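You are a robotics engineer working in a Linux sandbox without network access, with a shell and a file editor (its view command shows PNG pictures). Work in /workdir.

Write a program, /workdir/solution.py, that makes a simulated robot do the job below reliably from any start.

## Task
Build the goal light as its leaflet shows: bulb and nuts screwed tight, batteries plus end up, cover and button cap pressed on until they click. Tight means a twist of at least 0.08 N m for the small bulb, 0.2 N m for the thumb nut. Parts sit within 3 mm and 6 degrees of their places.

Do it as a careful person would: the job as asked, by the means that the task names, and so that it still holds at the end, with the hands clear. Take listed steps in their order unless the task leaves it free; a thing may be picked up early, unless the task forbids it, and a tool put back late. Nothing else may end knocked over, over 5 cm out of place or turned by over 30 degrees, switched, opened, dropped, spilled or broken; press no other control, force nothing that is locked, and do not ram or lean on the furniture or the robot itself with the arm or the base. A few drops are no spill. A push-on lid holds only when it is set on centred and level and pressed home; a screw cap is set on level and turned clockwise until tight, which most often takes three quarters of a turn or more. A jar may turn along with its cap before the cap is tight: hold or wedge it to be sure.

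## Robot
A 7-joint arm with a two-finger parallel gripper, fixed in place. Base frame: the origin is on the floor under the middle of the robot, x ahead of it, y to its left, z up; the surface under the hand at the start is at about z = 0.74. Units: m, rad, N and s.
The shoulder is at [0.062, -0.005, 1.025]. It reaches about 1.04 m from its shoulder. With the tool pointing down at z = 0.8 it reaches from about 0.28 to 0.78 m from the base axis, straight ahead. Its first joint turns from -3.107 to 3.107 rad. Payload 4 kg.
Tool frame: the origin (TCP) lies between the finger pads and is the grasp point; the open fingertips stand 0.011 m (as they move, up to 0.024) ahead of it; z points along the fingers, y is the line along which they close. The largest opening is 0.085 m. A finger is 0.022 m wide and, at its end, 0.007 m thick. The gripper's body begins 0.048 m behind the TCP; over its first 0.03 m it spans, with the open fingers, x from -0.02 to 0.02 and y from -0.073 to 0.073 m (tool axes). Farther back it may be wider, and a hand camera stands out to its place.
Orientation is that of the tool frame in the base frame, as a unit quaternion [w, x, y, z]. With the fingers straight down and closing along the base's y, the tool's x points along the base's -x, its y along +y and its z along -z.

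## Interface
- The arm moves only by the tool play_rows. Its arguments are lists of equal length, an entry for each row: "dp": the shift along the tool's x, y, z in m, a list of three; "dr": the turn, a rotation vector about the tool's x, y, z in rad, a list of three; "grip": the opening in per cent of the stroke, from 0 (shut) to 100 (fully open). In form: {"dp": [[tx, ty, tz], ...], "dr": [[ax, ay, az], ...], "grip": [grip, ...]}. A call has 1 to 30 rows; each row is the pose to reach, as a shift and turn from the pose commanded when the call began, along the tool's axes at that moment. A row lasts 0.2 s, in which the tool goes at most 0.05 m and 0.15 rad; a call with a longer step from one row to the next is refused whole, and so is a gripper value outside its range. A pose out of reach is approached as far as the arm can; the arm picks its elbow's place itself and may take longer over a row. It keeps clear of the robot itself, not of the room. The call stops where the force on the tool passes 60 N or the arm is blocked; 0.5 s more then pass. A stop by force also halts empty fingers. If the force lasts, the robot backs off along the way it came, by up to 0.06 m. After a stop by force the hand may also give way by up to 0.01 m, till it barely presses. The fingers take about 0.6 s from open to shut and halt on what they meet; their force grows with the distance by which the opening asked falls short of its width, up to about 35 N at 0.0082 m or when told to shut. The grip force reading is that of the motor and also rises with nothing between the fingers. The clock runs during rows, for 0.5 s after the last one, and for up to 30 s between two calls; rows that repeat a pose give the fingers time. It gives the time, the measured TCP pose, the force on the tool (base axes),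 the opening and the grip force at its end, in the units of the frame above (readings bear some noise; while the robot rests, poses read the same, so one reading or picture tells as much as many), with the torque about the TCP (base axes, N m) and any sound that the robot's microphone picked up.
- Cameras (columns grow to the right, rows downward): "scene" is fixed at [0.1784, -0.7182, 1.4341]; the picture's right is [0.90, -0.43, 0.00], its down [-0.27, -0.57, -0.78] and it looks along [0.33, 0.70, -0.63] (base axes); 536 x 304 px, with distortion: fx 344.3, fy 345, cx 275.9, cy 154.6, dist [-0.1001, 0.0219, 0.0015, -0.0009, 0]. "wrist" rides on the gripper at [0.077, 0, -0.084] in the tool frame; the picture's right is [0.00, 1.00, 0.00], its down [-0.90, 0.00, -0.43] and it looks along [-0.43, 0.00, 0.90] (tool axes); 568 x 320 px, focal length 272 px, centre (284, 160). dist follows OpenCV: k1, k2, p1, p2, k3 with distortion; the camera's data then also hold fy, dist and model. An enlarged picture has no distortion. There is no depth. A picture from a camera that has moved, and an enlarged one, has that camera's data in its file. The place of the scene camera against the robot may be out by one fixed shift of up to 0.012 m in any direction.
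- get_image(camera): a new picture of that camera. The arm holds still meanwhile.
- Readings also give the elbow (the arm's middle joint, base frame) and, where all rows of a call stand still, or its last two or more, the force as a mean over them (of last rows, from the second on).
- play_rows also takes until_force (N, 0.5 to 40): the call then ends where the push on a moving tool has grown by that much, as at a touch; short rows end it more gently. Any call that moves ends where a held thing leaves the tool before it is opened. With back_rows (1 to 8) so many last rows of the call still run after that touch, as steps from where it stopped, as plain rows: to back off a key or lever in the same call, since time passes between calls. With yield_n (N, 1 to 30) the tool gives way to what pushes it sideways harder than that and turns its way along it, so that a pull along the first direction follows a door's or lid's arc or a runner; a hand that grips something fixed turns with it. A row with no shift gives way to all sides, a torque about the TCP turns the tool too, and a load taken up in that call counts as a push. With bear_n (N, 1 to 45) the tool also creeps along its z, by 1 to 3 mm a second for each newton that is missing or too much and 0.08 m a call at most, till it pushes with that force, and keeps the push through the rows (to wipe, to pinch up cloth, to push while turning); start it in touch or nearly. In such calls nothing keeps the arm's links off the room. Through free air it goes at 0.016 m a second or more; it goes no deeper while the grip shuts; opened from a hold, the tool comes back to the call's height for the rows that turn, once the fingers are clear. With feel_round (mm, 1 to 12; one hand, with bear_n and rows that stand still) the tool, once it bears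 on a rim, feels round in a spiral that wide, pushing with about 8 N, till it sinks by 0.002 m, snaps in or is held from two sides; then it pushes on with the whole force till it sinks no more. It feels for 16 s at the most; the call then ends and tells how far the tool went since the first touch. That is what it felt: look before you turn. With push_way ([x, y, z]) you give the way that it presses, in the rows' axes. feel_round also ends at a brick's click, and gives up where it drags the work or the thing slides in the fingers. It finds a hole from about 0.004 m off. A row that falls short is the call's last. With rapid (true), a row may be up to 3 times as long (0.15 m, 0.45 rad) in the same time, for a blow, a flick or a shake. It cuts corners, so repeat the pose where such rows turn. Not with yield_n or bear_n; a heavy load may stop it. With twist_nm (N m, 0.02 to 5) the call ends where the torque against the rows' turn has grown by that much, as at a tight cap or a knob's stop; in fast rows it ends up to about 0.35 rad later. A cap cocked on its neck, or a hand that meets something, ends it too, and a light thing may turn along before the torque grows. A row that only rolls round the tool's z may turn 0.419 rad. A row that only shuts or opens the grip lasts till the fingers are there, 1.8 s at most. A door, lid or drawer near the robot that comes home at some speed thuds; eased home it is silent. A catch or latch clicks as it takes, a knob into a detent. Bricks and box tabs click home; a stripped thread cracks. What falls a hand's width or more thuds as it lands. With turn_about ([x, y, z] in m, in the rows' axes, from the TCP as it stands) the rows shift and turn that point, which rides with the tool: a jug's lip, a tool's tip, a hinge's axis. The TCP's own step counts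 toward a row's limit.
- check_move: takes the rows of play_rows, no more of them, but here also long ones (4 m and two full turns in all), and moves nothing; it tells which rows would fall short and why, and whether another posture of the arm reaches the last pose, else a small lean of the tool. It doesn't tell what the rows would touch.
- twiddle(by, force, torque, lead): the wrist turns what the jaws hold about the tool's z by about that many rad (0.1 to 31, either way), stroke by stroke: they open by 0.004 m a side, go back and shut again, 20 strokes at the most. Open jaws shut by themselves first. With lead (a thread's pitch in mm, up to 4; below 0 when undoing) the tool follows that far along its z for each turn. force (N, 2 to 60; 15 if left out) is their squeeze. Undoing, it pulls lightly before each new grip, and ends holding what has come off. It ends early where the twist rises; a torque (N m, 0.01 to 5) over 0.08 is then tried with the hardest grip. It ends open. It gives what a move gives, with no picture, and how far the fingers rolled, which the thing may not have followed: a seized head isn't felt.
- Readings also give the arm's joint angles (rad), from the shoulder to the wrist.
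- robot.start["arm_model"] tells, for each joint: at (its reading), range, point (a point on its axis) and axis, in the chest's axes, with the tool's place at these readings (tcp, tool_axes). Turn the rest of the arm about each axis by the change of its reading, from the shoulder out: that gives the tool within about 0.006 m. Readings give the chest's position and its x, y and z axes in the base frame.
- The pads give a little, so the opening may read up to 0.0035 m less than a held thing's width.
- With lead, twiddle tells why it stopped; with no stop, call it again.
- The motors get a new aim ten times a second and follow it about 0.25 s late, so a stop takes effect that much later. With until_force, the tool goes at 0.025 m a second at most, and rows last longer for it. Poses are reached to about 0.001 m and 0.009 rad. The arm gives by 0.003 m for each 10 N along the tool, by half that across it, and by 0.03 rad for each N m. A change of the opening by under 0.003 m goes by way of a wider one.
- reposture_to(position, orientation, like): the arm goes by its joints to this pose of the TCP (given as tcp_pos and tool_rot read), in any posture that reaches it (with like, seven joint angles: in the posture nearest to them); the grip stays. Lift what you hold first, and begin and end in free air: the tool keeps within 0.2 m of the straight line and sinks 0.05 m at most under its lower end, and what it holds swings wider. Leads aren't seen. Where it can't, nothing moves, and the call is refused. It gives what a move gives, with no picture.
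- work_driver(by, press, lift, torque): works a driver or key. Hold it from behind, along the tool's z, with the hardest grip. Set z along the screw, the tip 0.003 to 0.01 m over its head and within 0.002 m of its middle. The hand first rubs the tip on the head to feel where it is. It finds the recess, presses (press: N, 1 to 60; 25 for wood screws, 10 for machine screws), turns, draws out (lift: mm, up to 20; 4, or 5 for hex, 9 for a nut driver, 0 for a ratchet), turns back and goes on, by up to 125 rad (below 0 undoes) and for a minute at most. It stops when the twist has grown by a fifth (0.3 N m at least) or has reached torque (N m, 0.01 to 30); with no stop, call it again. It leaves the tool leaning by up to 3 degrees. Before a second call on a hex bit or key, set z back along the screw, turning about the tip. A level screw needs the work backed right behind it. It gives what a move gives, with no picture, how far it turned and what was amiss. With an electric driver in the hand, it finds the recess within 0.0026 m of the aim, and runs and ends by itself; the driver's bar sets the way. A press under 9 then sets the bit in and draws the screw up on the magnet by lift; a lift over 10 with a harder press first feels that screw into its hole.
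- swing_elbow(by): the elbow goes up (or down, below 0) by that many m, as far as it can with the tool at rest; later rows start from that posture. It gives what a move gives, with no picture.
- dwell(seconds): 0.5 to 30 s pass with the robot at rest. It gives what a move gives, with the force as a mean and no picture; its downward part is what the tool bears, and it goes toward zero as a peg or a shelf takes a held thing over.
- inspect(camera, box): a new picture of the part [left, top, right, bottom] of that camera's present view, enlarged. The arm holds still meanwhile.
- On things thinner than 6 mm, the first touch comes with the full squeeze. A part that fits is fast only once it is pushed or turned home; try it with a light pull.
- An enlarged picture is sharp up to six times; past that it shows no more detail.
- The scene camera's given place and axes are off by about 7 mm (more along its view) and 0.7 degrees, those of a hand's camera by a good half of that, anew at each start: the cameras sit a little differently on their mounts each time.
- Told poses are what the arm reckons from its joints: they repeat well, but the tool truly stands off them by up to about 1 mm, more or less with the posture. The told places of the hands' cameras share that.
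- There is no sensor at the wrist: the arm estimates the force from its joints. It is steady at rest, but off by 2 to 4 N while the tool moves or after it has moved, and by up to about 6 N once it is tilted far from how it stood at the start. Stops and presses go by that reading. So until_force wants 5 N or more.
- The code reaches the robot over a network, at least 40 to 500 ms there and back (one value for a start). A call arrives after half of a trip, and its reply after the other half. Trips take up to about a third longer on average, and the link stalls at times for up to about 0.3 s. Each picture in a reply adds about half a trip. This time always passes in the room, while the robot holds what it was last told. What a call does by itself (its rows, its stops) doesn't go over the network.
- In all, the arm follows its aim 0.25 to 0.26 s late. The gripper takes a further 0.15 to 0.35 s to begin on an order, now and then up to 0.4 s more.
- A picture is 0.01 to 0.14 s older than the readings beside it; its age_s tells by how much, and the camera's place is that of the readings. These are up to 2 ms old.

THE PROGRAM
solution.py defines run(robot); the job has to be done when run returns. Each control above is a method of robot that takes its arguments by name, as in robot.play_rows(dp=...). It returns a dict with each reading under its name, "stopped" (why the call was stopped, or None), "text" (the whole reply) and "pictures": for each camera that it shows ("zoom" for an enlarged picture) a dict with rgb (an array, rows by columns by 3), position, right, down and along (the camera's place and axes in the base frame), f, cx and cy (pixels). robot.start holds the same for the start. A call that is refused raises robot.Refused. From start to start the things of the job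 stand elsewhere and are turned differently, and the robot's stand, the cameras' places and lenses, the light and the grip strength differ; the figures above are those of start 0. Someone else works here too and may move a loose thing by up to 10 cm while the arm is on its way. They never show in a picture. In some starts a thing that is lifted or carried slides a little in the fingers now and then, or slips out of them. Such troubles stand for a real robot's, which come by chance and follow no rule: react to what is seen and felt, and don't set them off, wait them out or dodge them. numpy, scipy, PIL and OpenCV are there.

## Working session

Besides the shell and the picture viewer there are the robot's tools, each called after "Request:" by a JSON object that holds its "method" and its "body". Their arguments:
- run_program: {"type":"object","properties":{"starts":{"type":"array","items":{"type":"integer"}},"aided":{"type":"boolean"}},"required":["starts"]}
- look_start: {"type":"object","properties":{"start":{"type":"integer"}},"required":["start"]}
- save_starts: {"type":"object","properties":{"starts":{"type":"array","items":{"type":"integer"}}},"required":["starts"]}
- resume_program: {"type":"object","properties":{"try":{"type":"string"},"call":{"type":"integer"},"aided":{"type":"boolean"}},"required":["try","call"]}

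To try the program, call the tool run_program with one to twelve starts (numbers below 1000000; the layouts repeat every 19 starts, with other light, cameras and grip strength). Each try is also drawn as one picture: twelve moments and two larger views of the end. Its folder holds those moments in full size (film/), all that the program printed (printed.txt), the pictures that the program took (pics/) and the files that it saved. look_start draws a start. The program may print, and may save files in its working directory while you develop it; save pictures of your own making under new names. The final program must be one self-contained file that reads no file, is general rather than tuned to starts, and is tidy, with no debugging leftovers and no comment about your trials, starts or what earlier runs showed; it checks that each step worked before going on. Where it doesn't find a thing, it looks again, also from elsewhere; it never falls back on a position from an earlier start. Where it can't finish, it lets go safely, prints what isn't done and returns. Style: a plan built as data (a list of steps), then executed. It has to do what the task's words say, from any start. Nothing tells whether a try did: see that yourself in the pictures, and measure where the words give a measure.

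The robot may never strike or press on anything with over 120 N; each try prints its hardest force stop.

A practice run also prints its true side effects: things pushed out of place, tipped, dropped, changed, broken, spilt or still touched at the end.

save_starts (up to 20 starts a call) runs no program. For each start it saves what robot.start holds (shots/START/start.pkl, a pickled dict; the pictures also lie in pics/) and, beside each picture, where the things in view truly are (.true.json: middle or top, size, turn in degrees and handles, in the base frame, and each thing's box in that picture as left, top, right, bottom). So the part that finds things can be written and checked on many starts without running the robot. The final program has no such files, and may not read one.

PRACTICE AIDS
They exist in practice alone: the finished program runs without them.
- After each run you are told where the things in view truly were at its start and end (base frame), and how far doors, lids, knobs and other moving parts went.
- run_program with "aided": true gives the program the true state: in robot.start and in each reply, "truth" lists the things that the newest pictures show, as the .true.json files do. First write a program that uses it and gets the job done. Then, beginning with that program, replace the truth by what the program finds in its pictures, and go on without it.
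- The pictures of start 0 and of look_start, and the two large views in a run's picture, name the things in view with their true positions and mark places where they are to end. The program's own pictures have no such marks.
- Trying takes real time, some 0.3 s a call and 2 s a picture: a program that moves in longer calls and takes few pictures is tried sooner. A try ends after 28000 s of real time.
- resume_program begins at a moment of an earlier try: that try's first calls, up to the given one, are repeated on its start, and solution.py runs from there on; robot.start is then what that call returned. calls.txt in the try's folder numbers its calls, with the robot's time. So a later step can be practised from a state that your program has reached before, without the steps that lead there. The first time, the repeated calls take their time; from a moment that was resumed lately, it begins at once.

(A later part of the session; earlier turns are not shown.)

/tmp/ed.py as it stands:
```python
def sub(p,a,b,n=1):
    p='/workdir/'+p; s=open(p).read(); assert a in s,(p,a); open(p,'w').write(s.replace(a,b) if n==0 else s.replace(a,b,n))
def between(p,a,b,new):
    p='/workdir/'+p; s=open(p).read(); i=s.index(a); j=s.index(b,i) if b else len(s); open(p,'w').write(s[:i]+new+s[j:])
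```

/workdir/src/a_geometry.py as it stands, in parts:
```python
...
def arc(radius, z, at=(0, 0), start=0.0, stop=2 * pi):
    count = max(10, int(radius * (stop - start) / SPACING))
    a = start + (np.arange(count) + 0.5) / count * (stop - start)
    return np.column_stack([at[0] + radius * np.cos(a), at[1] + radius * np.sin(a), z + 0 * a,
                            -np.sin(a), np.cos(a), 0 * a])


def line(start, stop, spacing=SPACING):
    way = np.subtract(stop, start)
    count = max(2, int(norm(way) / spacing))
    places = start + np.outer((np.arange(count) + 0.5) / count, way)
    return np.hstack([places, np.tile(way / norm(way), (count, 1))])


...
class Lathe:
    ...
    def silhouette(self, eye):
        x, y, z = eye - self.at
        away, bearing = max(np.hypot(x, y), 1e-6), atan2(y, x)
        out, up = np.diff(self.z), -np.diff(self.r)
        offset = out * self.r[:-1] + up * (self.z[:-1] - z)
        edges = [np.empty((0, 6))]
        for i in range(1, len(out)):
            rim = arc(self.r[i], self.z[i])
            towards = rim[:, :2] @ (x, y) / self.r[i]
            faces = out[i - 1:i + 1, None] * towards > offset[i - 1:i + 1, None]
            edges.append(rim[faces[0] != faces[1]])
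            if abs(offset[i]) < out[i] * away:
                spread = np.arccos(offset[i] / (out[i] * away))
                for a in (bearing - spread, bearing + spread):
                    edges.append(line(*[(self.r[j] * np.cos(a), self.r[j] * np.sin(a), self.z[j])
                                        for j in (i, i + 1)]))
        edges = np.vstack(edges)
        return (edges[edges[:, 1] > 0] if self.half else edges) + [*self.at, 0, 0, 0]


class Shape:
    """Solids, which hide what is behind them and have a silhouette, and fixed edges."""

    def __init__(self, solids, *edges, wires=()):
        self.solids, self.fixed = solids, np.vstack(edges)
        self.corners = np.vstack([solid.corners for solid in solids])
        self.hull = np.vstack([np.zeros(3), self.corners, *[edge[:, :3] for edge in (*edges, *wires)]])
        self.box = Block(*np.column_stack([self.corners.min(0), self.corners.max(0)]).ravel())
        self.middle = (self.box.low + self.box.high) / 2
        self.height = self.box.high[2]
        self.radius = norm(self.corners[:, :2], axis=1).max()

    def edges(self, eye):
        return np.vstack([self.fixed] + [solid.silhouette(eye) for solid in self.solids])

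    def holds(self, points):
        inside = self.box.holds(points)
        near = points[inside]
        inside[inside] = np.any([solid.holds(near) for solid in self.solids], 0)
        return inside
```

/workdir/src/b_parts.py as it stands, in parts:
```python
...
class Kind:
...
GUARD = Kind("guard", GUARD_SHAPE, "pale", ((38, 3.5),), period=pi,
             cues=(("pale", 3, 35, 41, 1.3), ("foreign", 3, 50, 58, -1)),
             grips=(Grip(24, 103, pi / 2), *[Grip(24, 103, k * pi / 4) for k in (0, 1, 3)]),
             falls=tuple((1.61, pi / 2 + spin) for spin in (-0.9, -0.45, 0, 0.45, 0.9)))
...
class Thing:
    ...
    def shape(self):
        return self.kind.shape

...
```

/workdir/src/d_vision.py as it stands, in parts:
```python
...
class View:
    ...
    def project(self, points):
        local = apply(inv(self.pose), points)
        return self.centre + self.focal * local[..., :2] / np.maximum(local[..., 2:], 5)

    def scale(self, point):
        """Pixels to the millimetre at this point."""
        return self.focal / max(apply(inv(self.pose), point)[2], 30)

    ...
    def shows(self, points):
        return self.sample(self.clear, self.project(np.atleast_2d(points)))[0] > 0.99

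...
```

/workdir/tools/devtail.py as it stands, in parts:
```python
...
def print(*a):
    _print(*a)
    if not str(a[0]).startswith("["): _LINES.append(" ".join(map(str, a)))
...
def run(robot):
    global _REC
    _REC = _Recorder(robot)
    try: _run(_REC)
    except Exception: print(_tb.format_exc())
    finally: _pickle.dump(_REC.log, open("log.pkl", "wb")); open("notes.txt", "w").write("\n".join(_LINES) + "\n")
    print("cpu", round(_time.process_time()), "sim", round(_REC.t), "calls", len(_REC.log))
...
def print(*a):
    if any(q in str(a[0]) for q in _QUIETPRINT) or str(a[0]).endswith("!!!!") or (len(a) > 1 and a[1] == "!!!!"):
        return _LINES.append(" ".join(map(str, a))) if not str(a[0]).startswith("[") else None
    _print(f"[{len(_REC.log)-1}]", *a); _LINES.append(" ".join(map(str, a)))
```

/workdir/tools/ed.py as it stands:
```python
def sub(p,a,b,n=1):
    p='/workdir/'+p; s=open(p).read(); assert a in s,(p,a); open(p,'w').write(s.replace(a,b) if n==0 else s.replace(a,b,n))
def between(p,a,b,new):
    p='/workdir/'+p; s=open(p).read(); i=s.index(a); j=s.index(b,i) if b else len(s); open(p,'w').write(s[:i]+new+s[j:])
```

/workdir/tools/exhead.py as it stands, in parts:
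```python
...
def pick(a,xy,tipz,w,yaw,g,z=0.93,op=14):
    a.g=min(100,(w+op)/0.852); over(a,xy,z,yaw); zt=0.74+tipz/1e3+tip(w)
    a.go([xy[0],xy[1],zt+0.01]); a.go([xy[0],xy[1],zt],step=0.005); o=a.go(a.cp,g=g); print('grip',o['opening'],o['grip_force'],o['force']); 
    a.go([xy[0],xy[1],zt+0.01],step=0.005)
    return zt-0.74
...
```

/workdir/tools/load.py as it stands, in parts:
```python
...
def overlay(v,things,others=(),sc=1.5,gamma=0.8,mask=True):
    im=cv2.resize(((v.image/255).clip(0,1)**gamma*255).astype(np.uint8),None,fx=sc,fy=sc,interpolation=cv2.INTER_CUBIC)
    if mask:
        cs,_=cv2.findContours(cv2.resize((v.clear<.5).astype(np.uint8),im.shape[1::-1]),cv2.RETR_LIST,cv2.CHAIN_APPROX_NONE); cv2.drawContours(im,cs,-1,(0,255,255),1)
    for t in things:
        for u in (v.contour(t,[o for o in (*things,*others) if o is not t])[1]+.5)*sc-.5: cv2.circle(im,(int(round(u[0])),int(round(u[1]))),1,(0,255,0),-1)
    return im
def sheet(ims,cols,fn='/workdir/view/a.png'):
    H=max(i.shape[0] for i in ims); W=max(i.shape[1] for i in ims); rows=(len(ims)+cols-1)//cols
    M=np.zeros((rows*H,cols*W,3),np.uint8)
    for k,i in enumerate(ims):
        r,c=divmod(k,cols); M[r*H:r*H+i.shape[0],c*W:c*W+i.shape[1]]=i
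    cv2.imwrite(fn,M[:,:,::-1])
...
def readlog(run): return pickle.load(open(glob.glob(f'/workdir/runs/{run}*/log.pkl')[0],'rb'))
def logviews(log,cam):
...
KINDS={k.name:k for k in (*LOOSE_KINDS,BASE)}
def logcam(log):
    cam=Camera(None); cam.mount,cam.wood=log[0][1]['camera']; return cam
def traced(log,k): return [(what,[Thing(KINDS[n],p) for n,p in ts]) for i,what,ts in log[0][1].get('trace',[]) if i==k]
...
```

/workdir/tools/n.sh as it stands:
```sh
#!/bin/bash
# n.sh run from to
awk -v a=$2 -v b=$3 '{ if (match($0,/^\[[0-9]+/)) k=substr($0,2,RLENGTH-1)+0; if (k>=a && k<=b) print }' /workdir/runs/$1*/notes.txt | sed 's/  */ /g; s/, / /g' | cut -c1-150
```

Request:
{"method": "run_program", "body": {"starts": [17,18,38,39]}}

```text
start 17: the program ran to its end; ended at 1712 s after 795 calls; force stops 0; side effects: none; picture: runs/023_start17/film.png
truly, at the start (base frame, m): lamp reflector middle [0.497, 0.158, 0.768], turned -146.0 degrees; red lens middle [0.418, 0.314, 0.786], turned 152.0 degrees; wire guard middle [0.673, 0.557, 0.798], turned 156.0 degrees; blue battery middle [0.769, 0.07, 0.765], turned -15.0 degrees; blue battery middle [0.666, -0.163, 0.765], turned 153.0 degrees; small bulb middle [0.565, 0.212, 0.764], turned 119.0 degrees; thumb nut middle [0.73, -0.215, 0.747], turned -32.0 degrees; thumb nut middle [0.778, 0.015, 0.747], turned -106.0 degrees; battery cover middle [0.775, -0.068, 0.758], turned 98.0 degrees; yellow button cap middle [0.626, -0.064, 0.749], turned -126.0 degrees; neck spring middle [0.65, -0.385, 0.855], turned to 0.0 degrees (shut 0.0, open 10.0); goalie body middle [0.644, -0.385, 0.786], turned -90.0 degrees; tiny puck middle [0.635, -0.31, 0.745], turned -90.0 degrees; bobblehead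 plinth middle [0.655, -0.5, 0.752], turned -90.0 degrees
truly, at the end (base frame, m): lamp reflector middle [0.431, 0.244, 0.753], turned -136.0 degrees; red lens middle [0.67, 0.185, 0.814], turned 34.0 degrees; wire guard middle [0.67, 0.185, 0.826], turned 90.0 degrees; thumb nut middle [0.67, 0.115, 0.785], turned -70.0 degrees; thumb nut middle [0.669, 0.255, 0.785], turned -155.0 degrees; battery cover middle [0.7, 0.043, 0.807], turned 90.0 degrees; yellow button cap middle [0.638, 0.043, 0.781], turned -112.0 degrees; goal light base middle [0.67, 0.138, 0.769], turned -90.0 degrees; bulb rest middle [0.635, 0.335, 0.749], turned -90.0 degrees
truly, parts that move: neck spring turns from 0 (shut) to 10 (open) degrees: 0 at the start, 0 to 0 on the way, 0 at the end
[70] While trying to screw in the bulb: the fingers did not close on the bulb.
[97] While trying to screw in the bulb: no bulb is where one was expected.
[196] While trying to set the reflector: no reflector is where one was expected.
[217] While trying to set the reflector: no reflector is where one was expected.
[240] While trying to set the reflector: no reflector is where one was expected.
[257] While trying to set the reflector: no reflector is to be seen.
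[276] While trying to set the reflector: no reflector is to be seen.
[295] While trying to set the reflector: there is no way to take hold of the reflector.
[317] While trying to set the reflector: no reflector is where one was expected.
[317] FAILED set the reflector
[746] While trying to press on the button cap: there is no way to take hold of the button cap.
[795] cpu 443 sim 1712 calls 796

start 18: the program ran to its end; ended at 2118 s after 1101 calls; force stops 0; side effects: none; picture: runs/023_start18/film.png
truly, at the start (base frame, m): lamp reflector middle [0.618, 0.34, 0.768], turned -145.0 degrees; red lens middle [0.402, 0.216, 0.786], turned -17.0 degrees; wire guard middle [0.447, 0.465, 0.798], turned 21.0 degrees; blue battery middle [0.673, 0.099, 0.765], turned 75.0 degrees; blue battery middle [0.573, -0.034, 0.765], turned 12.0 degrees; small bulb middle [0.709, 0.422, 0.764], turned -136.0 degrees; thumb nut middle [0.692, -0.042, 0.747], turned 123.0 degrees; thumb nut middle [0.404, 0.069, 0.747], turned 79.0 degrees; battery cover middle [0.756, -0.142, 0.758], turned 22.0 degrees; yellow button cap middle [0.368, -0.009, 0.749], turned -124.0 degrees; goal light base middle [0.57, 0.137, 0.769], turned -90.0 degrees; bulb rest middle [0.535, 0.335, 0.749], turned -90.0 degrees
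truly, at the end (base frame, m): red lens middle [0.57, 0.185, 0.814], turned -47.0 degrees; wire guard middle [0.47, 0.331, 0.811], turned -17.0 degrees; blue battery middle [0.6, 0.059, 0.795], turned -48.0 degrees; blue battery middle [0.446, 0.284, 0.765], turned -30.0 degrees; small bulb middle [0.51, 0.421, 0.764], turned -16.0 degrees; thumb nut middle [0.57, 0.115, 0.785], turned -43.0 degrees; thumb nut middle [0.57, 0.255, 0.785], turned 52.0 degrees; battery cover middle [0.756, -0.142, 0.758], turned 22.0 degrees; yellow button cap middle [0.368, -0.009, 0.749], turned -124.0 degrees; goal light base middle [0.57, 0.138, 0.769], turned -90.0 degrees; bulb rest middle [0.535, 0.335, 0.749], turned -90.0 degrees; goal light leaflet middle [0.85, 0.182, 0.873], turned -92.0 degrees
truly, parts that move: neck spring turns from 0 (shut) to 10 (open) degrees: 0 at the start, 0 to 0 on the way, 0 at the end
guard: there is no way to take hold of the guard.
[502] While trying to set the guard: no guard is to be seen.
[522] While trying to set the guard: no guard is to be seen.
[545] While trying to set the guard: no guard is where one was expected.
[567] While trying to set the guard: no guard is to be seen.
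[567] FAILED set the guard
[738] While trying to put in the first battery: no battery is where one was expected.
[809] While trying to put in the second battery: no battery is to be seen.
[823] While trying to put in the second battery: no battery is to be seen.
[842] While trying to put in the second battery: no battery is where one was expected.
[859] While trying to put in the second battery: a move was cut short (fell short).
[876] While trying to put in the second battery: a move was cut short (fell short).
[879] While trying to put in the second battery: a move was cut short (fell short).
[900] While trying to put in the second battery: a move was cut short (fell short).
[903] While trying to put in the second battery: a move was cut short (fell short).
[903] FAILED put in the second battery
[923] While trying to press on the cover: a move was cut short (fell short).
[926] While trying to press on the cover: a move was cut short (fell short).
[946] While trying to press on the cover: a move was cut short (fell short).
[949] While trying to press on the cover: a move was cut short (fell short).
[969] While trying to press on the cover: a move was cut short (fell short).
[972] While trying to press on the cover: a move was cut short (fell short).
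[989] While trying to press on the cover: a move was cut short (fell short).
[992] While trying to press on the cover: a move was cut short (fell short).
[992] FAILED press on the cover
[1013] While trying to press on the button cap: a move was cut short (fell short).
[1030] While trying to press on the button cap: a move was cut short (fell short).
[1033] While trying to press on the button cap: a move was cut short (fell short).
[1053] While trying to press on the button cap: a move was cut short (fell short).
[1056] While trying to press on the button cap: a move was cut short (fell short).
[1077] While trying to press on the button cap: a move was cut short (fell short).
[1094] While trying to press on the button cap: a move was cut short (fell short).
[1097] While trying to press on the button cap: a move was cut short (fell short).
[1097] FAILED press on the button cap
[1101] cpu 529 sim 2118 calls 1102

start 38: the program ran to its end; ended at 1507 s after 815 calls; force stops 0; side effects: none; picture: runs/023_start38/film.png
truly, at the start (base frame, m): lamp reflector middle [0.457, 0.15, 0.768], turned 130.0 degrees; red lens middle [0.65, 0.234, 0.786], turned 146.0 degrees; wire guard middle [0.408, 0.259, 0.798], turned -2.0 degrees; blue battery middle [0.394, -0.018, 0.765], turned -57.0 degrees; blue battery middle [0.419, -0.07, 0.765], turned 151.0 degrees; small bulb middle [0.696, 0.01, 0.764], turned -66.0 degrees; thumb nut middle [0.546, -0.294, 0.747], turned 96.0 degrees; thumb nut middle [0.458, 0.014, 0.747], turned -93.0 degrees; battery cover middle [0.634, -0.392, 0.758], turned 118.0 degrees; yellow button cap middle [0.418, -0.319, 0.749], turned 132.0 degrees; goal light base middle [0.57, -0.013, 0.769], turned -90.0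 degrees; bulb rest middle [0.535, 0.185, 0.749], turned -90.0 degrees; goal light leaflet middle [0.875, -0.046, 0.873], turned -85.0 degrees
truly, at the end (base frame, m): red lens middle [0.57, 0.035, 0.814], turned 146.0 degrees; wire guard middle [0.594, 0.466, 0.778], turned -56.0 degrees; thumb nut middle [0.57, -0.035, 0.785], turned 44.0 degrees; thumb nut middle [0.57, 0.105, 0.785], turned -47.0 degrees; battery cover middle [0.6, -0.107, 0.807], turned 90.0 degrees; yellow button cap middle [0.538, -0.107, 0.781], turned 177.0 degrees; goal light base middle [0.57, -0.012, 0.769], turned -90.0 degrees; bulb rest middle [0.535, 0.185, 0.749], turned -90.0 degrees; goal light leaflet middle [0.875, -0.046, 0.873], turned -85.0 degrees
truly, parts that move: neck spring turns from 0 (shut) to 10 (open) degrees: 0 at the start, 0 to 0 on the way, 0 at the end
[103] While trying to set the reflector: there is no free spot on the table.
[105] While trying to set the reflector: there is no free spot on the table.
[107] While trying to set the reflector: there is no free spot on the table.
[109] While trying to set the reflector: there is no free spot on the table.
[168] While trying to set the reflector: the reflector does not sit in its place.
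[239] While trying to set the lens: no lens is where one was expected.
[325] While trying to set the guard: there is no way to take hold of the guard.
[345] While trying to set the guard: there is no way to take hold of the guard.
[360] While trying to set the guard: there is no way to take hold of the guard.
[379] While trying to set the guard: there is no way to take hold of the guard.
[398] While trying to set the guard: there is no way to take hold of the guard.
[415] While trying to set the guard: there is no way to take hold of the guard.
[433] While trying to set the guard: there is no way to take hold of the guard.
[433] FAILED set the guard
[510] While trying to screw on the second nut: a move was cut short (stopped in row 4: the held thing left the tool; the commanded pose is now the measured one).
[563] While trying to put in the first battery: a move was cut short (stopped in row 2: the held thing left the tool; the commanded pose is now the measured one).
[815] cpu 340 sim 1507 calls 816

start 39: the program ran to its end; ended at 1919 s after 1101 calls; force stops 0; side effects: gl button is still touched; picture: runs/023_start39/film.png
truly, at the start (base frame, m): lamp reflector middle [0.626, 0.309, 0.768], turned -49.0 degrees; red lens middle [0.384, 0.409, 0.786], turned 41.0 degrees; wire guard middle [0.611, 0.523, 0.798], turned -11.0 degrees; blue battery middle [0.475, 0.057, 0.765], turned 100.0 degrees; blue battery middle [0.412, 0.029, 0.765], turned -38.0 degrees; small bulb middle [0.718, 0.317, 0.764], turned 178.0 degrees; thumb nut middle [0.48, -0.08, 0.747], turned 173.0 degrees; thumb nut middle [0.672, 0.111, 0.747], turned 137.0 degrees; battery cover middle [0.604, -0.297, 0.758], turned 125.0 degrees; yellow button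 cap middle [0.633, -0.156, 0.749], turned 48.0 degrees; goal light base middle [0.57, 0.087, 0.769], turned -90.0 degrees; bulb rest middle [0.535, 0.285, 0.749], turned -90.0 degrees; goal light leaflet middle [0.862, 0.087, 0.873], turned -89.0 degrees; tiny puck middle [0.535, -0.36, 0.745], turned -90.0 degrees
truly, at the end (base frame, m): red lens middle [0.569, 0.136, 0.814], turned -117.0 degrees; wire guard middle [0.568, 0.136, 0.826], turned -90.0 degrees; blue battery middle [0.599, 0.01, 0.795], turned 3.0 degrees; blue battery middle [0.797, -0.354, 0.753], turned 138.0 degrees; thumb nut middle [0.569, 0.066, 0.785], turned 47.0 degrees; thumb nut middle [0.568, 0.206, 0.779], turned -25.0 degrees; battery cover middle [0.601, -0.091, 0.763], turned 99.0 degrees; yellow button cap middle [0.54, -0.009, 0.926], turned 169.0 degrees; goal light base middle [0.569, 0.088, 0.769], turned -89.0 degrees; bulb rest middle [0.535, 0.285, 0.749], turned -90.0 degrees; goal light leaflet middle [0.866, 0.087, 0.873], turned -90.0 degrees
truly, parts that move: neck spring turns from 0 (shut) to 10 (open) degrees: 0 at the start, 0 to 0 on the way, 0 at the end
.
[802] While trying to put in the second battery: there is no way to take hold of the battery.
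[820] While trying to put in the second battery: there is no way to take hold of the battery.
[835] While trying to put in the second battery: there is no way to take hold of the battery.
[851] While trying to put in the second battery: there is no way to take hold of the battery.
[851] FAILED put in the second battery
[896] While trying to press on the cover: there is no way to take hold of the battery cover.
[912] While trying to press on the cover: there is no way to take hold of the battery cover.
[928] While trying to press on the cover: there is no way to take hold of the battery cover.
[945] While trying to press on the cover: there is no way to take hold of the battery cover.
[961] While trying to press on the cover: there is no way to take hold of the battery cover.
[976] While trying to press on the cover: there is no way to take hold of the battery cover.
[993] While trying to press on the cover: there is no way to take hold of the battery cover.
[993] FAILED press on the cover
[1045] While trying to press on the button cap: no button cap is where one was expected.
[1075] While trying to press on the button cap: the button cap has swung too far in the fingers.
[1077] While trying to press on the button cap: the button cap cannot be set down as it is held.
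[1079] While trying to press on the button cap: the button cap cannot be set down as it is held.
[1081] While trying to press on the button cap: the button cap cannot be set down as it is held.
[1083] While trying to press on the button cap: the button cap cannot be set down as it is held.
[1085] While trying to press on the button cap: the button cap cannot be set down as it is held.
[1085] FAILED press on the button cap
[1087] While trying to withdraw: the button cap cannot be set down as it is held.
[1089] While trying to withdraw: the button cap cannot be set down as it is held.
[1091] While trying to withdraw: the button cap cannot be set down as it is held.
[1093] While trying to withdraw: the button cap cannot be set down as it is held.
[1095] While trying to withdraw: the button cap cannot be set down as it is held.
[1097] While trying to withdraw: the button cap cannot be set down as it is held.
[1099] While trying to withdraw: the button cap cannot be set down as it is held.
[1101] While trying to withdraw: the button cap cannot be set down as it is held.
[1101] cpu 357 sim 1919 calls 1102
```

```bash
cd /workdir; cat > tools/m.sh <<'EOF'
#!/bin/bash
# m.sh run from to : terse notes
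/workdir/tools/n.sh $1 $2 $3 | grep -v "twiddle\|elbow\|\] base\|\] load\|!!!!\|\] ==\|\] down\|practice drop" | sed 's/While trying to [^:]*: /!! /; s/ [0-9]*s\]/]/; s/slant /s/; s/ open [0-9.]*//' | cut -c1-${4:-120}
EOF
chmod +x tools/m.sh; tools/m.sh 023_start17 28 318
```

```text
[30] confirm bulb [564.59 211.7] 0.72 0.52
[33] confirm bulb [564.75 211.74] 0.73 0.16
[36] closed 27.7 [0.05 0.26 -0.4]
[39] DROP at [669.9 184.5 855.3] ['heard: thud']
[54] found n cap:1.51 lens:1.47 rest:1.46 cover:1.39 b nut:1.35 b nut:1.33 ector:1.22 guard:1.22 ttery:1.14 ttery:1.12 b
[57] seat 0.16 [0.0 -0.0 -2.8 -0.9 -0.9 -0.0] | 0.47 [-6.6 -0.8 2.9 -0.6 -1.9 -0.0] 0.4300000071525574
[57] take bulb s0.02 lean 0 roll -0.02 room 11.99 direct
[60] confirm bulb [679.26 188.94] 0.55 7.49
[60] take bulb s0.02 lean 0 roll -0.15 room 12.71 direct
[63] confirm bulb [680.83 187.09] 0.64 2.43
[66] confirm bulb [686.44 186.76] 0.41 5.61
[69] closed 21.6 [0.09 -0.16 -0.1]
!! the fingers did not close on the bulb.
[84] found n cap:1.52 lens:1.50 rest:1.39 cover:1.35 b nut:1.35 b nut:1.31 ector:1.24 guard:1.17 ttery:1.14 ttery:1.10 b
[87] seat 0.18 [0.1 -0.0 -2.9 -0.6 -1.0 -0.0] | 0.44 [-6.2 -0.7 4.4 -0.7 -4.7 0.1] 0.4300000071525574
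[87] take bulb s0.05 lean 0 roll -0.68 room 14.08 direct
[90] confirm bulb [679.16 182.65] 0.46 11.08
[90] take bulb s0.05 lean 0 roll -1.32 room 13.75 direct
[93] confirm bulb [676.66 176.67] 0.44 6.48
[93] take bulb s0.05 lean 0 roll 1.3 room 13.21 direct
[97] confirm bulb [670.17 186.58] 0.26 11.85
!! no bulb is where one was expected.
[111] found n cap:1.49 lens:1.47 rest:1.43 cover:1.42 b nut:1.37 b nut:1.29 ector:1.26 ttery:1.21 guard:1.18 ttery:1.13 
[111] take bulb s1.31 lean -0.7 roll -0.58 room 15.93 
[114] confirm bulb [830.57 138.52] 0.71 0.5
[117] confirm bulb [830.62 137.97] 0.67 0.56
[120] closed 28.0 [-0.26 0.07 0.17]
[125] put down [540.3 78.15 740.76] 0.0 740.76
[125] take bulb s0.0 lean 0 roll -0.29 room 17.29 direct
[128] confirm bulb [539.77 78.26] 0.71 0.54
[131] confirm bulb [539.48 78.6] 0.75 0.45
[134] closed 27.7 [0.32 -0.4 -0.5]
[161] seat 0.64 [-0.0 0.0 0.5 0.3 0.2 0.0] | 0.64 [-0.1 0.0 0.5 0.3 0.3 -0.0] 0.7599999904632568
[161] take reflector s0.0 lean 0 roll -1.77 room 40.0 direct
[164] confirm reflector [496.54 158.26] 0.77 10.23
[164] take reflector s0.0 lean 0 roll -1.34 room 40.0 direct
[167] confirm reflector [496.28 157.97] 0.75 0.78
[170] confirm reflector [497.02 157.84] 0.76 0.86
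[173] closed 46.8 [0.18 0.06 0.0]
[175] DROP at [497.1 157.7 873.8] []
[190] found n cap:1.51 rest:1.46 lens:1.45 cover:1.37 b nut:1.33 b nut:1.33 guard:1.19 ttery:1.18 ttery:1.10 ector:0.94L
[193] seat 0.18 [0.2 0.5 13.4 2.2 -1.3 0.0] | 0.42 [-1.1 15.2 23.1 4.4 2.2 -0.2] 0.20000000298023224
[193] take reflector s1.57 lean -1.6 roll -1.27 room 34.28 
[196] confirm reflector [449.85 225.29] 0.38 8.27
!! no reflector is where one was expected.
[211] found lens:1.48 n cap:1.47 cover:1.39 rest:1.39 b nut:1.36 b nut:1.32 ttery:1.24 ttery:1.23 guard:1.14 ector:0.92
[214] seat 0.19 [-0.3 0.7 13.6 3.0 -0.1 -0.0] | 0.42 [-1.0 15.0 22.2 4.6 2.1 0.9] 0.1599999964237213
[214] take reflector s0.0 lean 0 roll -1.58 room 4.4 direct
[217] confirm reflector [446.75 229.64] 0.28 16.57
!! no reflector is where one was expected.
[234] found n cap:1.52 rest:1.47 lens:1.44 cover:1.41 b nut:1.33 b nut:1.28 guard:1.20 ttery:1.16 ttery:1.11 ector:0.93L
[237] seat 0.17 [-0.0 0.8 13.5 3.2 0.6 0.0] | 0.42 [-0.7 15.2 23.2 3.8 0.0 -2.5] 0.2199999988079071
[237] take reflector s1.57 lean 0.8 roll -1.34 room 31.99 
[240] confirm reflector [409.86 262.65] 0.29 2.21
!! no reflector is where one was expected.
[254] found n cap:1.50 lens:1.47 rest:1.41 b nut:1.36 cover:1.36 b nut:1.30 ttery:1.21 guard:1.16 ttery:1.10
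[257] seat 0.17 [0.2 0.6 13.0 2.5 -0.5 0.0] | 0.43 [-0.8 15.0 22.2 3.1 1.3 -7.0] 0.20000000298023224
!! no reflector is to be seen.
[273] found n cap:1.46 lens:1.46 rest:1.39 cover:1.38 b nut:1.30 b nut:1.29 ttery:1.21 guard:1.19 ttery:1.15
[276] seat 0.19 [-0.9 0.8 14.2 3.0 2.9 0.1] | 0.42 [-0.7 15.4 23.6 4.8 1.9 -6.6] 0.20999999344348907
!! no reflector is to be seen.
[292] found n cap:1.52 rest:1.47 lens:1.46 cover:1.39 b nut:1.34 b nut:1.34 guard:1.22 ttery:1.18 ttery:1.12 ector:0.81L
[295] seat 0.17 [0.3 0.5 12.9 2.5 -0.2 -0.0] | 0.41 [-0.6 15.1 21.9 4.6 -0.2 -3.3] 0.20000000298023224
!! there is no way to take hold of the reflector.
[311] found n cap:1.51 lens:1.48 b nut:1.40 rest:1.39 cover:1.38 b nut:1.28 ttery:1.16 guard:1.16 ttery:1.14 ector:0.85L
[314] seat 0.2 [-0.9 0.9 14.2 3.3 1.7 -0.1] | 0.42 [-0.8 14.9 21.8 3.9 0.2 -0.6] 0.2199999988079071
[314] take reflector s1.57 lean 0.8 roll -1.74 room 40.0 
[317] confirm reflector [424.41 272.6] 0.31 5.82
!! no reflector is where one was expected.
FAILED set the reflector
```

```bash
cd /workdir; cat > /tmp/a.py <<'EOF'
from load import *
ims=[]
def add(run,ks,sc=0.72,pick=lambda ts:ts[-1:]):
    log=readlog(run); V=logviews(log,logcam(log))
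    for k in ks:
        k=max(j for j in V if j<=k); im=overlay(V[k],[t for w,ts in traced(log,k) if w!='base' for t in pick(ts)],sc=sc,mask=False)
        cv2.putText(im,run[-2:]+':'+str(k),(4,16),0,0.55,(255,255,0),2); ims.append(im)
add('023_start17',[57,60,66,193,196,217,240,317])
sheet(ims,3)
EOF
tools/py /tmp/a.py; tools/m.sh 023_start18 380 470
```

```text
[386] found n cap:1.49 rest:1.46 lens:1.41 cover:1.39 b nut:1.33 b nut:1.26 guard:1.16 ttery:1.11 ttery:0.95
[386] take lens s0.0 lean 0 roll -0.04 room 40.0 direct
[389] confirm lens [399.0 215.36] 0.88 0.21
[392] confirm lens [398.74 215.26] 0.85 0.28
[395] closed 58.1 [0.26 -0.06 0.1]
[411] seat 0.89 [0.4 -0.2 0.8 -0.2 -1.0 0.0] | 0.89 [0.4 -0.2 0.9 -0.2 -1.1 0.0] 0.699999988079071
[411] take guard s0.0 lean 0 roll 1.06 room 40.0 direct
[414] confirm guard [447.02 465.33] 0.7 0.67
[417] confirm guard [446.86 465.36] 0.71 0.25
[420] closed 24.0 [0.24 -0.16 -0.01]
[423] DROP at [521.3 297.0 1012.6] ['heard: thud']
[441] found n cap:1.50 cover:1.32 b nut:1.30 b nut:1.29 rest:1.19 ttery:1.00 guard:0.93L ttery:0.85
[444] seat 0.22 [0.2 0.9 -2.0 1.3 -0.2 -0.4] | 0.06 [4.4 7.4 -0.4 0.3 -1.4 -0.6] 0.0
!! there is no way to take hold of the guard.
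[460] found n cap:1.50 cover:1.39 b nut:1.32 b nut:1.32 ttery:1.18 rest:1.17 ttery:0.98
[463] seat 0.23 [0.0 1.2 -1.7 1.6 0.3 -1.8] | 0.07 [4.0 6.6 1.5 -1.8 -1.1 -0.8] 0.0
!! no guard is to be seen.
```

View /workdir/view/a.png

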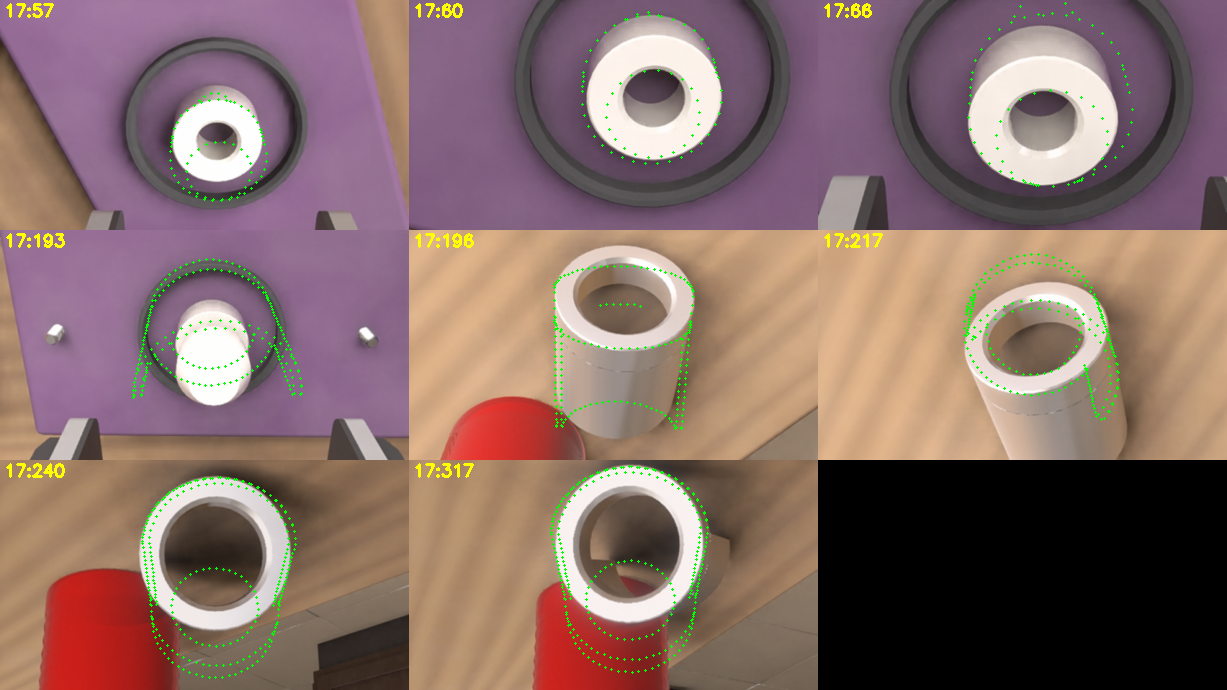

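```bash
cd /workdir; cat > tools/where.py <<'EOF'
from load import *
def crop(run,k,point,half=110,size=300,draw=True):
    "the survey view before call k that shows the point best, cropped round it, with what was found"
    log=readlog(run); V=logviews(log,logcam(log)); P=np.array(point,float)
    i,_,ts=[t for t in log[0][1]['trace'] if t[1]=='found' and t[0]<=k][-1]
    T=[Thing(KINDS[n],p) for n,p in ts if n!='base']
    ks=[j for j in V if j<=i][-6:]
    j=min(ks,key=lambda j:norm(V[j].project(P)-V[j].centre+(0,40))+500*(not V[j].shows(P)[0]))
    v=V[j]; s=size/(2*half*v.scale(P)); im=overlay(v,T if draw else [],sc=s,mask=False); u=v.project(P)*s
    im=cv2.getRectSubPix(im,(size,size),tuple(u)); cv2.putText(im,run[-2:]+':'+str(i),(4,16),0,0.55,(255,255,0),2); return im
EOF
cat > /tmp/a.py <<'EOF'
from where import *
sheet([crop('023_start18',441,(470,331,790)),crop('023_start18',460,(470,331,790)),crop('023_start38',325,(594,466,778)),crop('023_start18',809,(446,284,765)),
 crop('023_start39',802,(797,-354,753)),crop('023_start39',896,(601,-91,763)),crop('023_start39',1045,(560,-20,770)),crop('023_start17',746,(640,20,770))],4)
EOF
tools/py /tmp/a.py; tools/m.sh 023_start18 780 882; tools/m.sh 023_start39 740 805
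```

```text
[781] closed 25.7 [0.46 0.13 -0.13]
[786] put down [684.68 -66.68 740.89] 0.0 740.89
[786] take battery s0.0 lean 0 roll -0.01 room 28.45 direct
[790] confirm battery [685.11 -66.49] 0.71 0.47
[793] confirm battery [684.97 -66.05] 0.69 0.47
[796] closed 25.9 [0.73 -0.75 0.39]
[809] seat 0.7 [-0.6 -0.2 -0.4 -0.1 0.6 -0.0] | 0.69 [-1.5 -0.2 0.8 -0.2 1.5 -0.0] 0.6399999856948853
!! no battery is to be seen.
[823] found n cap:1.49 cover:1.41 rest:1.18 bulb:0.98L guard:0.91L
!! no battery is to be seen.
[839] found n cap:1.49 cover:1.38 rest:1.21 bulb:0.97L guard:0.88L ttery:0.76L
[839] take battery s1.57 lean -0.7 roll -0.74 room 14.63 
[842] confirm battery [470.96 281.98] 0.28 10.56
!! no battery is where one was expected.
!! a move was cut short (fell short).
!! a move was cut short (fell short).
!! a move was cut short (fell short).
[750] found n cap:1.48 rest:1.43 cover:1.35 b nut:1.02L ttery:0.94L
[753] seat 0.32 [-1.2 0.1 26.5 -0.9 3.7 0.0] | 0.39 [-6.8 -10.2 9.7 -2.4 -11.5 -0.1] 0.0
!! there is no way to take hold of the battery.
[768] found n cap:1.49 cover:1.34 rest:1.30 ttery:0.97L b nut:0.96L
[771] seat 0.31 [-0.9 -0.1 27.6 -1.6 2.8 0.0] | 0.29 [-12.2 -7.9 8.4 1.5 3.5 -0.0] 0.0
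!! there is no way to take hold of the battery.
[786] found n cap:1.51 rest:1.41 cover:1.35 ttery:1.02L b nut:0.93L
!! there is no way to take hold of the battery.
[802] found n cap:1.46 rest:1.43 cover:1.32 ttery:1.01L b nut:1.01L
!! there is no way to take hold of the battery.
```

View /workdir/view/a.png

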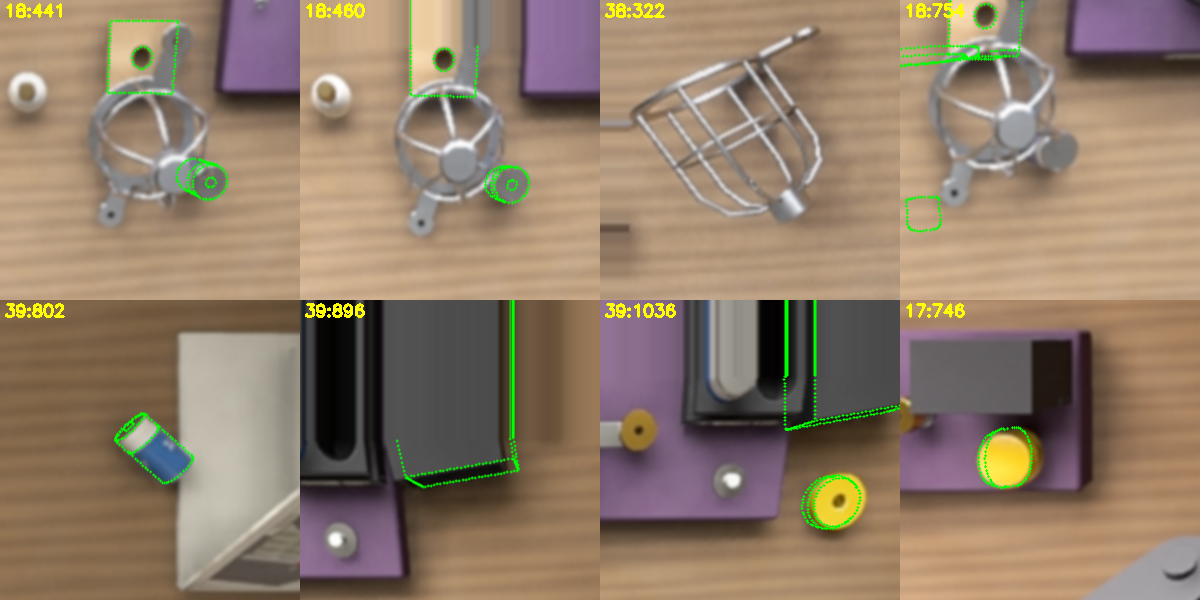

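```bash
cd /workdir; tools/m.sh 023_start18 28 330 110 | grep -v "closed\|confirm" | sed 's/found.*\(bulb:[0-9.LP]*\).*/found \1/' | head -40; tools/m.sh 023_start18 690 780 110 | grep -v closed; cat > /tmp/a.py <<'EOF'
from load import *
log=readlog('023_start18')
for i in list(range(854,862))+list(range(874,880)):
    n,kw,o=log[i]
    if 'tcp_pos' in o: print(i,n,len(kw.get('dp',[])),np.round(np.array(kw['dp'][-1])*1e3) if 'dp' in kw else '',np.round(np.array(o['tcp_pos'])*1e3),np.round(o['force']),np.round(o['joint angles'],2),(o['stopped'] or '')[:50])
EOF
tools/py /tmp/a.py
```

```text
[39] DROP at [537.0 420.0 815.9] []
[56] found n cap:1.49 rest:1.49 lens:1.45 cover:1.38 b nut:1.34 b nut:1.30 ector:1.27 ttery:1.17 guard:1.17 bu
[56] take bulb s0.0 lean 0 roll 1.25 room 15.17 direct
!! the bulb does not go in.
[145] put down [450.67 293.65 741.1] 0.0 741.1
[159] found n cap:1.50 rest:1.49 lens:1.45 cover:1.39 b nut:1.33 b nut:1.29 guard:1.19 ttery:1.13 ector:1.10 b
[159] take bulb s0.0 lean 0 roll 0.0 room 29.17 direct
[162] take bulb s0.0 lean 0 roll 0.01 room 30.18 direct
!! no bulb is where one was expected.
[182] found rest:1.50 n cap:1.48 lens:1.46 b nut:1.38 cover:1.35 b nut:1.26 ector:1.16 guard:1.15 ttery:1.05 t
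[185] seat 0.19 [-0.1 -0.2 -2.1 -0.1 0.2 0.0] | 0.63 [-11.3 0.2 -6.3 -0.0 9.5 -0.2] 0.4399999976158142
[185] take bulb s1.31 lean -0.7 roll -1.06 room 28.1 
!! no bulb is where one was expected.
[203] found rest:1.50 n cap:1.49 lens:1.45 cover:1.36 b nut:1.34 b nut:1.32 ector:1.29 guard:1.21 ttery:1.16 t
[206] seat 0.2 [-0.2 -0.1 -1.5 0.8 0.5 0.0] | 0.65 [-11.3 0.4 -6.2 0.7 10.1 -0.1] 0.44999998807907104
[206] take bulb s1.31 lean -1.6 roll 1.82 room 14.82 
!! no bulb is where one was expected.
[225] found n cap:1.46 lens:1.46 rest:1.41 b nut:1.41 cover:1.39 b nut:1.26 guard:1.20 ector:1.17 ttery:1.14 t
[228] seat 0.2 [-0.2 0.1 -0.7 -0.6 0.4 -0.0] | 0.61 [-7.5 0.7 -6.0 1.2 -2.1 -0.0] 0.4099999964237213
[228] take bulb s0.0 lean 0 roll -1.01 room 14.08 direct
!! no bulb is where one was expected.
[248] found rest:1.49 n cap:1.48 lens:1.45 cover:1.36 b nut:1.31 b nut:1.30 ector:1.23 guard:1.15 ttery:1.08 t
[251] seat 0.22 [-0.1 0.1 -1.2 -0.5 -0.1 -0.0] | 0.61 [-11.2 0.6 -6.3 0.8 10.0 -0.1] 0.4000000059604645
!! no bulb is to be seen.
[267] found n cap:1.50 rest:1.49 lens:1.45 cover:1.40 b nut:1.35 b nut:1.29 guard:1.19 ttery:1.18 ector:1.09 t
[270] seat 0.19 [-0.2 0.0 -0.9 0.3 0.6 0.0] | 0.66 [-11.1 0.9 -6.5 2.0 9.5 -0.0] 0.41999998688697815
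!! no bulb is to be seen.
FAILED screw in the bulb
[286] found n cap:1.50 rest:1.50 lens:1.47 b nut:1.35 cover:1.32 b nut:1.29 ector:1.25 guard:1.17 ttery:1.11 t
[286] take reflector s0.0 lean 0 roll -1.52 room 18.27 direct
[314] seat 0.75 [-0.1 0.6 0.5 0.9 0.0 -14.9] | 0.76 [-0.1 0.7 0.6 0.9 0.0 -16.7] 0.8500000238418579
!! the reflector does not sit in its place.
[330] found bulb:0.89L
[705] seat 0.79 [-0.1 0.1 0.9 0.1 -1.6 -0.0] | 0.8 [-0.1 0.1 1.3 0.8 -3.5 -0.0] 0.5199999809265137
[705] take battery s0.0 lean 0 roll 1.15 room 13.99 direct
[709] confirm battery [672.54 99.3] 0.7 0.36
[712] confirm battery [672.69 99.09] 0.73 0.26
[717] DROP at [672.6 98.8 909.4] []
[732] found n cap:1.47 cover:1.33 rest:1.18 ttery:1.08 ttery:1.20L bulb:0.95L guard:0.83L
[732] take battery s0.0 lean 0 roll 0.02 room 17.42 direct
[735] confirm battery [445.76 284.26] 0.45 0.92
[738] confirm battery [445.86 284.16] 0.38 0.14
!! no battery is where one was expected.
[754] found n cap:1.50 cover:1.39 ttery:1.23L rest:1.19 bulb:0.96L guard:0.78L
[757] seat 0.03 [-0.3 0.0 26.2 1.3 0.7 -0.0] | 0.41 [-11.5 -10.5 1.5 -8.4 12.4 -0.3] 0.0
[757] take battery s1.57 lean 1.6 roll -2.68 room 14.4 
[761] confirm battery [726.73 -18.52] 0.61 1.38
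[764] confirm battery [727.07 -18.23] 0.63 0.52
[772] put down [684.22 -22.4 753.22] 1.57 740.07
[772] take battery s1.57 lean 0.9 roll -1.44 room 12.42 
[775] confirm battery [684.11 -22.87] 0.74 0.55
[778] confirm battery [683.94 -22.8] 0.67 0.18
854 swing_elbow 0  [ 636. -170. 1061.] [ 1. -0. -1.] [ 2.4  -0.44  2.63  1.39  0.09  0.93  0.28] 
855 play_rows 8 [  -0. -270.    0.] [ 636.  100. 1061.] [-0.  1. -1.] [ 2.8  -0.44  2.36  1.48  0.55  0.96 -0.56] 
857 swing_elbow 0  [ 636.   99. 1061.] [ 0. -1. -1.] [ 2.91 -0.41  2.54  1.47  0.43  0.93 -0.47] 
858 play_rows 8 [  -0. -270.   -0.] [ 636.  272. 1061.] [-0. -1. -2.] [ 3.06 -0.91  1.64  1.23  1.33  1.55 -1.14] 
859 play_rows 4 [-0.  0.  0.] [ 636.  272. 1061.] [ 0. -1. -1.] [ 3.06 -0.91  1.64  1.23  1.33  1.55 -1.14] 
860 play_rows 2 [ 0.  0. -1.] [ 636.  272. 1062.] [ 0. -1. -1.] [ 3.06 -0.91  1.64  1.22  1.32  1.55 -1.14] 
861 play_rows 2 [  6.   0. -13.] [ 636.  271. 1077.] [ 0.  0. -1.] [ 3.06 -0.87  1.67  1.2   1.28  1.54 -1.12] 
874 swing_elbow 0  [ 701.   96. 1061.] [ 0. -1. -2.] [ 2.93 -0.57  2.49  1.24  0.54  1.04 -0.47] 
875 play_rows 8 [   0. -270.   -0.] [ 701.  243. 1060.] [ 0. -1. -0.] [ 3.06 -0.99  1.64  1.03  1.39  1.56 -0.96] 
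876 play_rows 4 [0. 0. 0.] [ 701.  242. 1061.] [ 1. -1. -1.] [ 3.06 -0.98  1.64  1.03  1.39  1.56 -0.96] 
877 play_rows 2 [ 0. -0. -1.] [ 701.  243. 1062.] [ 0.  0. -1.] [ 3.06 -0.99  1.62  1.03  1.41  1.57 -0.96] 
878 play_rows 2 [  6.  -0. -14.] [ 701.  241. 1065.] [ 1.  1. -1.] [ 3.06 -0.97  1.66  1.03  1.37  1.55 -0.95] 
879 play_rows 4 [0. 0. 0.] [ 701.  241. 1065.] [ 0.  0. -1.] [ 3.06 -0.97  1.66  1.03  1.37  1.55 -0.95] 
```

```bash
cd /workdir; cat > /tmp/e.py <<'EOF'
from ed import *
sub('src/a_geometry.py','class Shape:','''class Wires:
    """Thin rods, each through a list of points; they hide next to nothing."""

    def __init__(self, radius, *rods):
        self.radius = radius
        self.middles = np.vstack([line(a, b, 5) for rod in rods for a, b in zip(rod, rod[1:])])
        self.corners = self.middles[:, :3]

    def holds(self, points):
        return np.zeros(points.shape[:-1], bool)

    def silhouette(self, eye):
        aside = np.cross(self.middles[:, 3:], eye - self.corners)
        aside *= self.radius / np.maximum(norm(aside, axis=1, keepdims=True), 1e-6)
        return np.vstack([self.middles + np.hstack([side * aside, 0 * aside]) for side in (-1, 1)])


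class Shape:''')
sub('src/a_geometry.py','def line(','''def polar(radius, angle, z):
    return radius * np.cos(angle), radius * np.sin(angle), z


def line(''')
sub('src/a_geometry.py','''edges.append(line(*[(self.r[j] * np.cos(a), self.r[j] * np.sin(a), self.z[j])
                                        for j in (i, i + 1)]))''','''edges.append(line(*[polar(self.r[j], a, self.z[j]) for j in (i, i + 1)]))''')
EOF
tools/py /tmp/e.py; cat > /tmp/a.py <<'EOF'
from load import *
from scipy.optimize import least_squares
data=[]
for run,ks in (('022_start13',[146,149,243,246,340,343]),('022_start16',[123,144]),('022_start10',range(100,135)),('022_start12',range(100,140))):
    log=readlog(run); V=logviews(log,logcam(log))
    for k in ks:
        for w,ts in traced(log,k):
            if w=='confirm' and ts[0].kind is GUARD: data.append((V[k],ts[0]))
print(len(data))
pickle.dump([(v.image,) for v,t in data[:1]],open('/tmp/x.pkl','wb'))
def kind(prof,rings,n=12,off=0,r=1.5):
    rods=[[polar(rr,a,z) for rr,z in prof] for a in np.arange(6)*pi/3+pi/6]
    rods+=[[polar(rr,a,z) for a in np.arange(n+1)*2*pi/n+off] for rr,z in rings]
    return Kind('w',Shape([Wires(r,*rods)],arc(.1,0)),'pale',())
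K=kind([(38,3.5),(38,68),(32,84),(20,95),(10,99)],[(38,35),(38,68)])
ims=[overlay(v,[Thing(K,t.pose)],sc=1.2,mask=False) for v,t in (data[1],data[2])]
sheet(ims,2)
EOF
tools/py /tmp/a.py
```

```text
12
```

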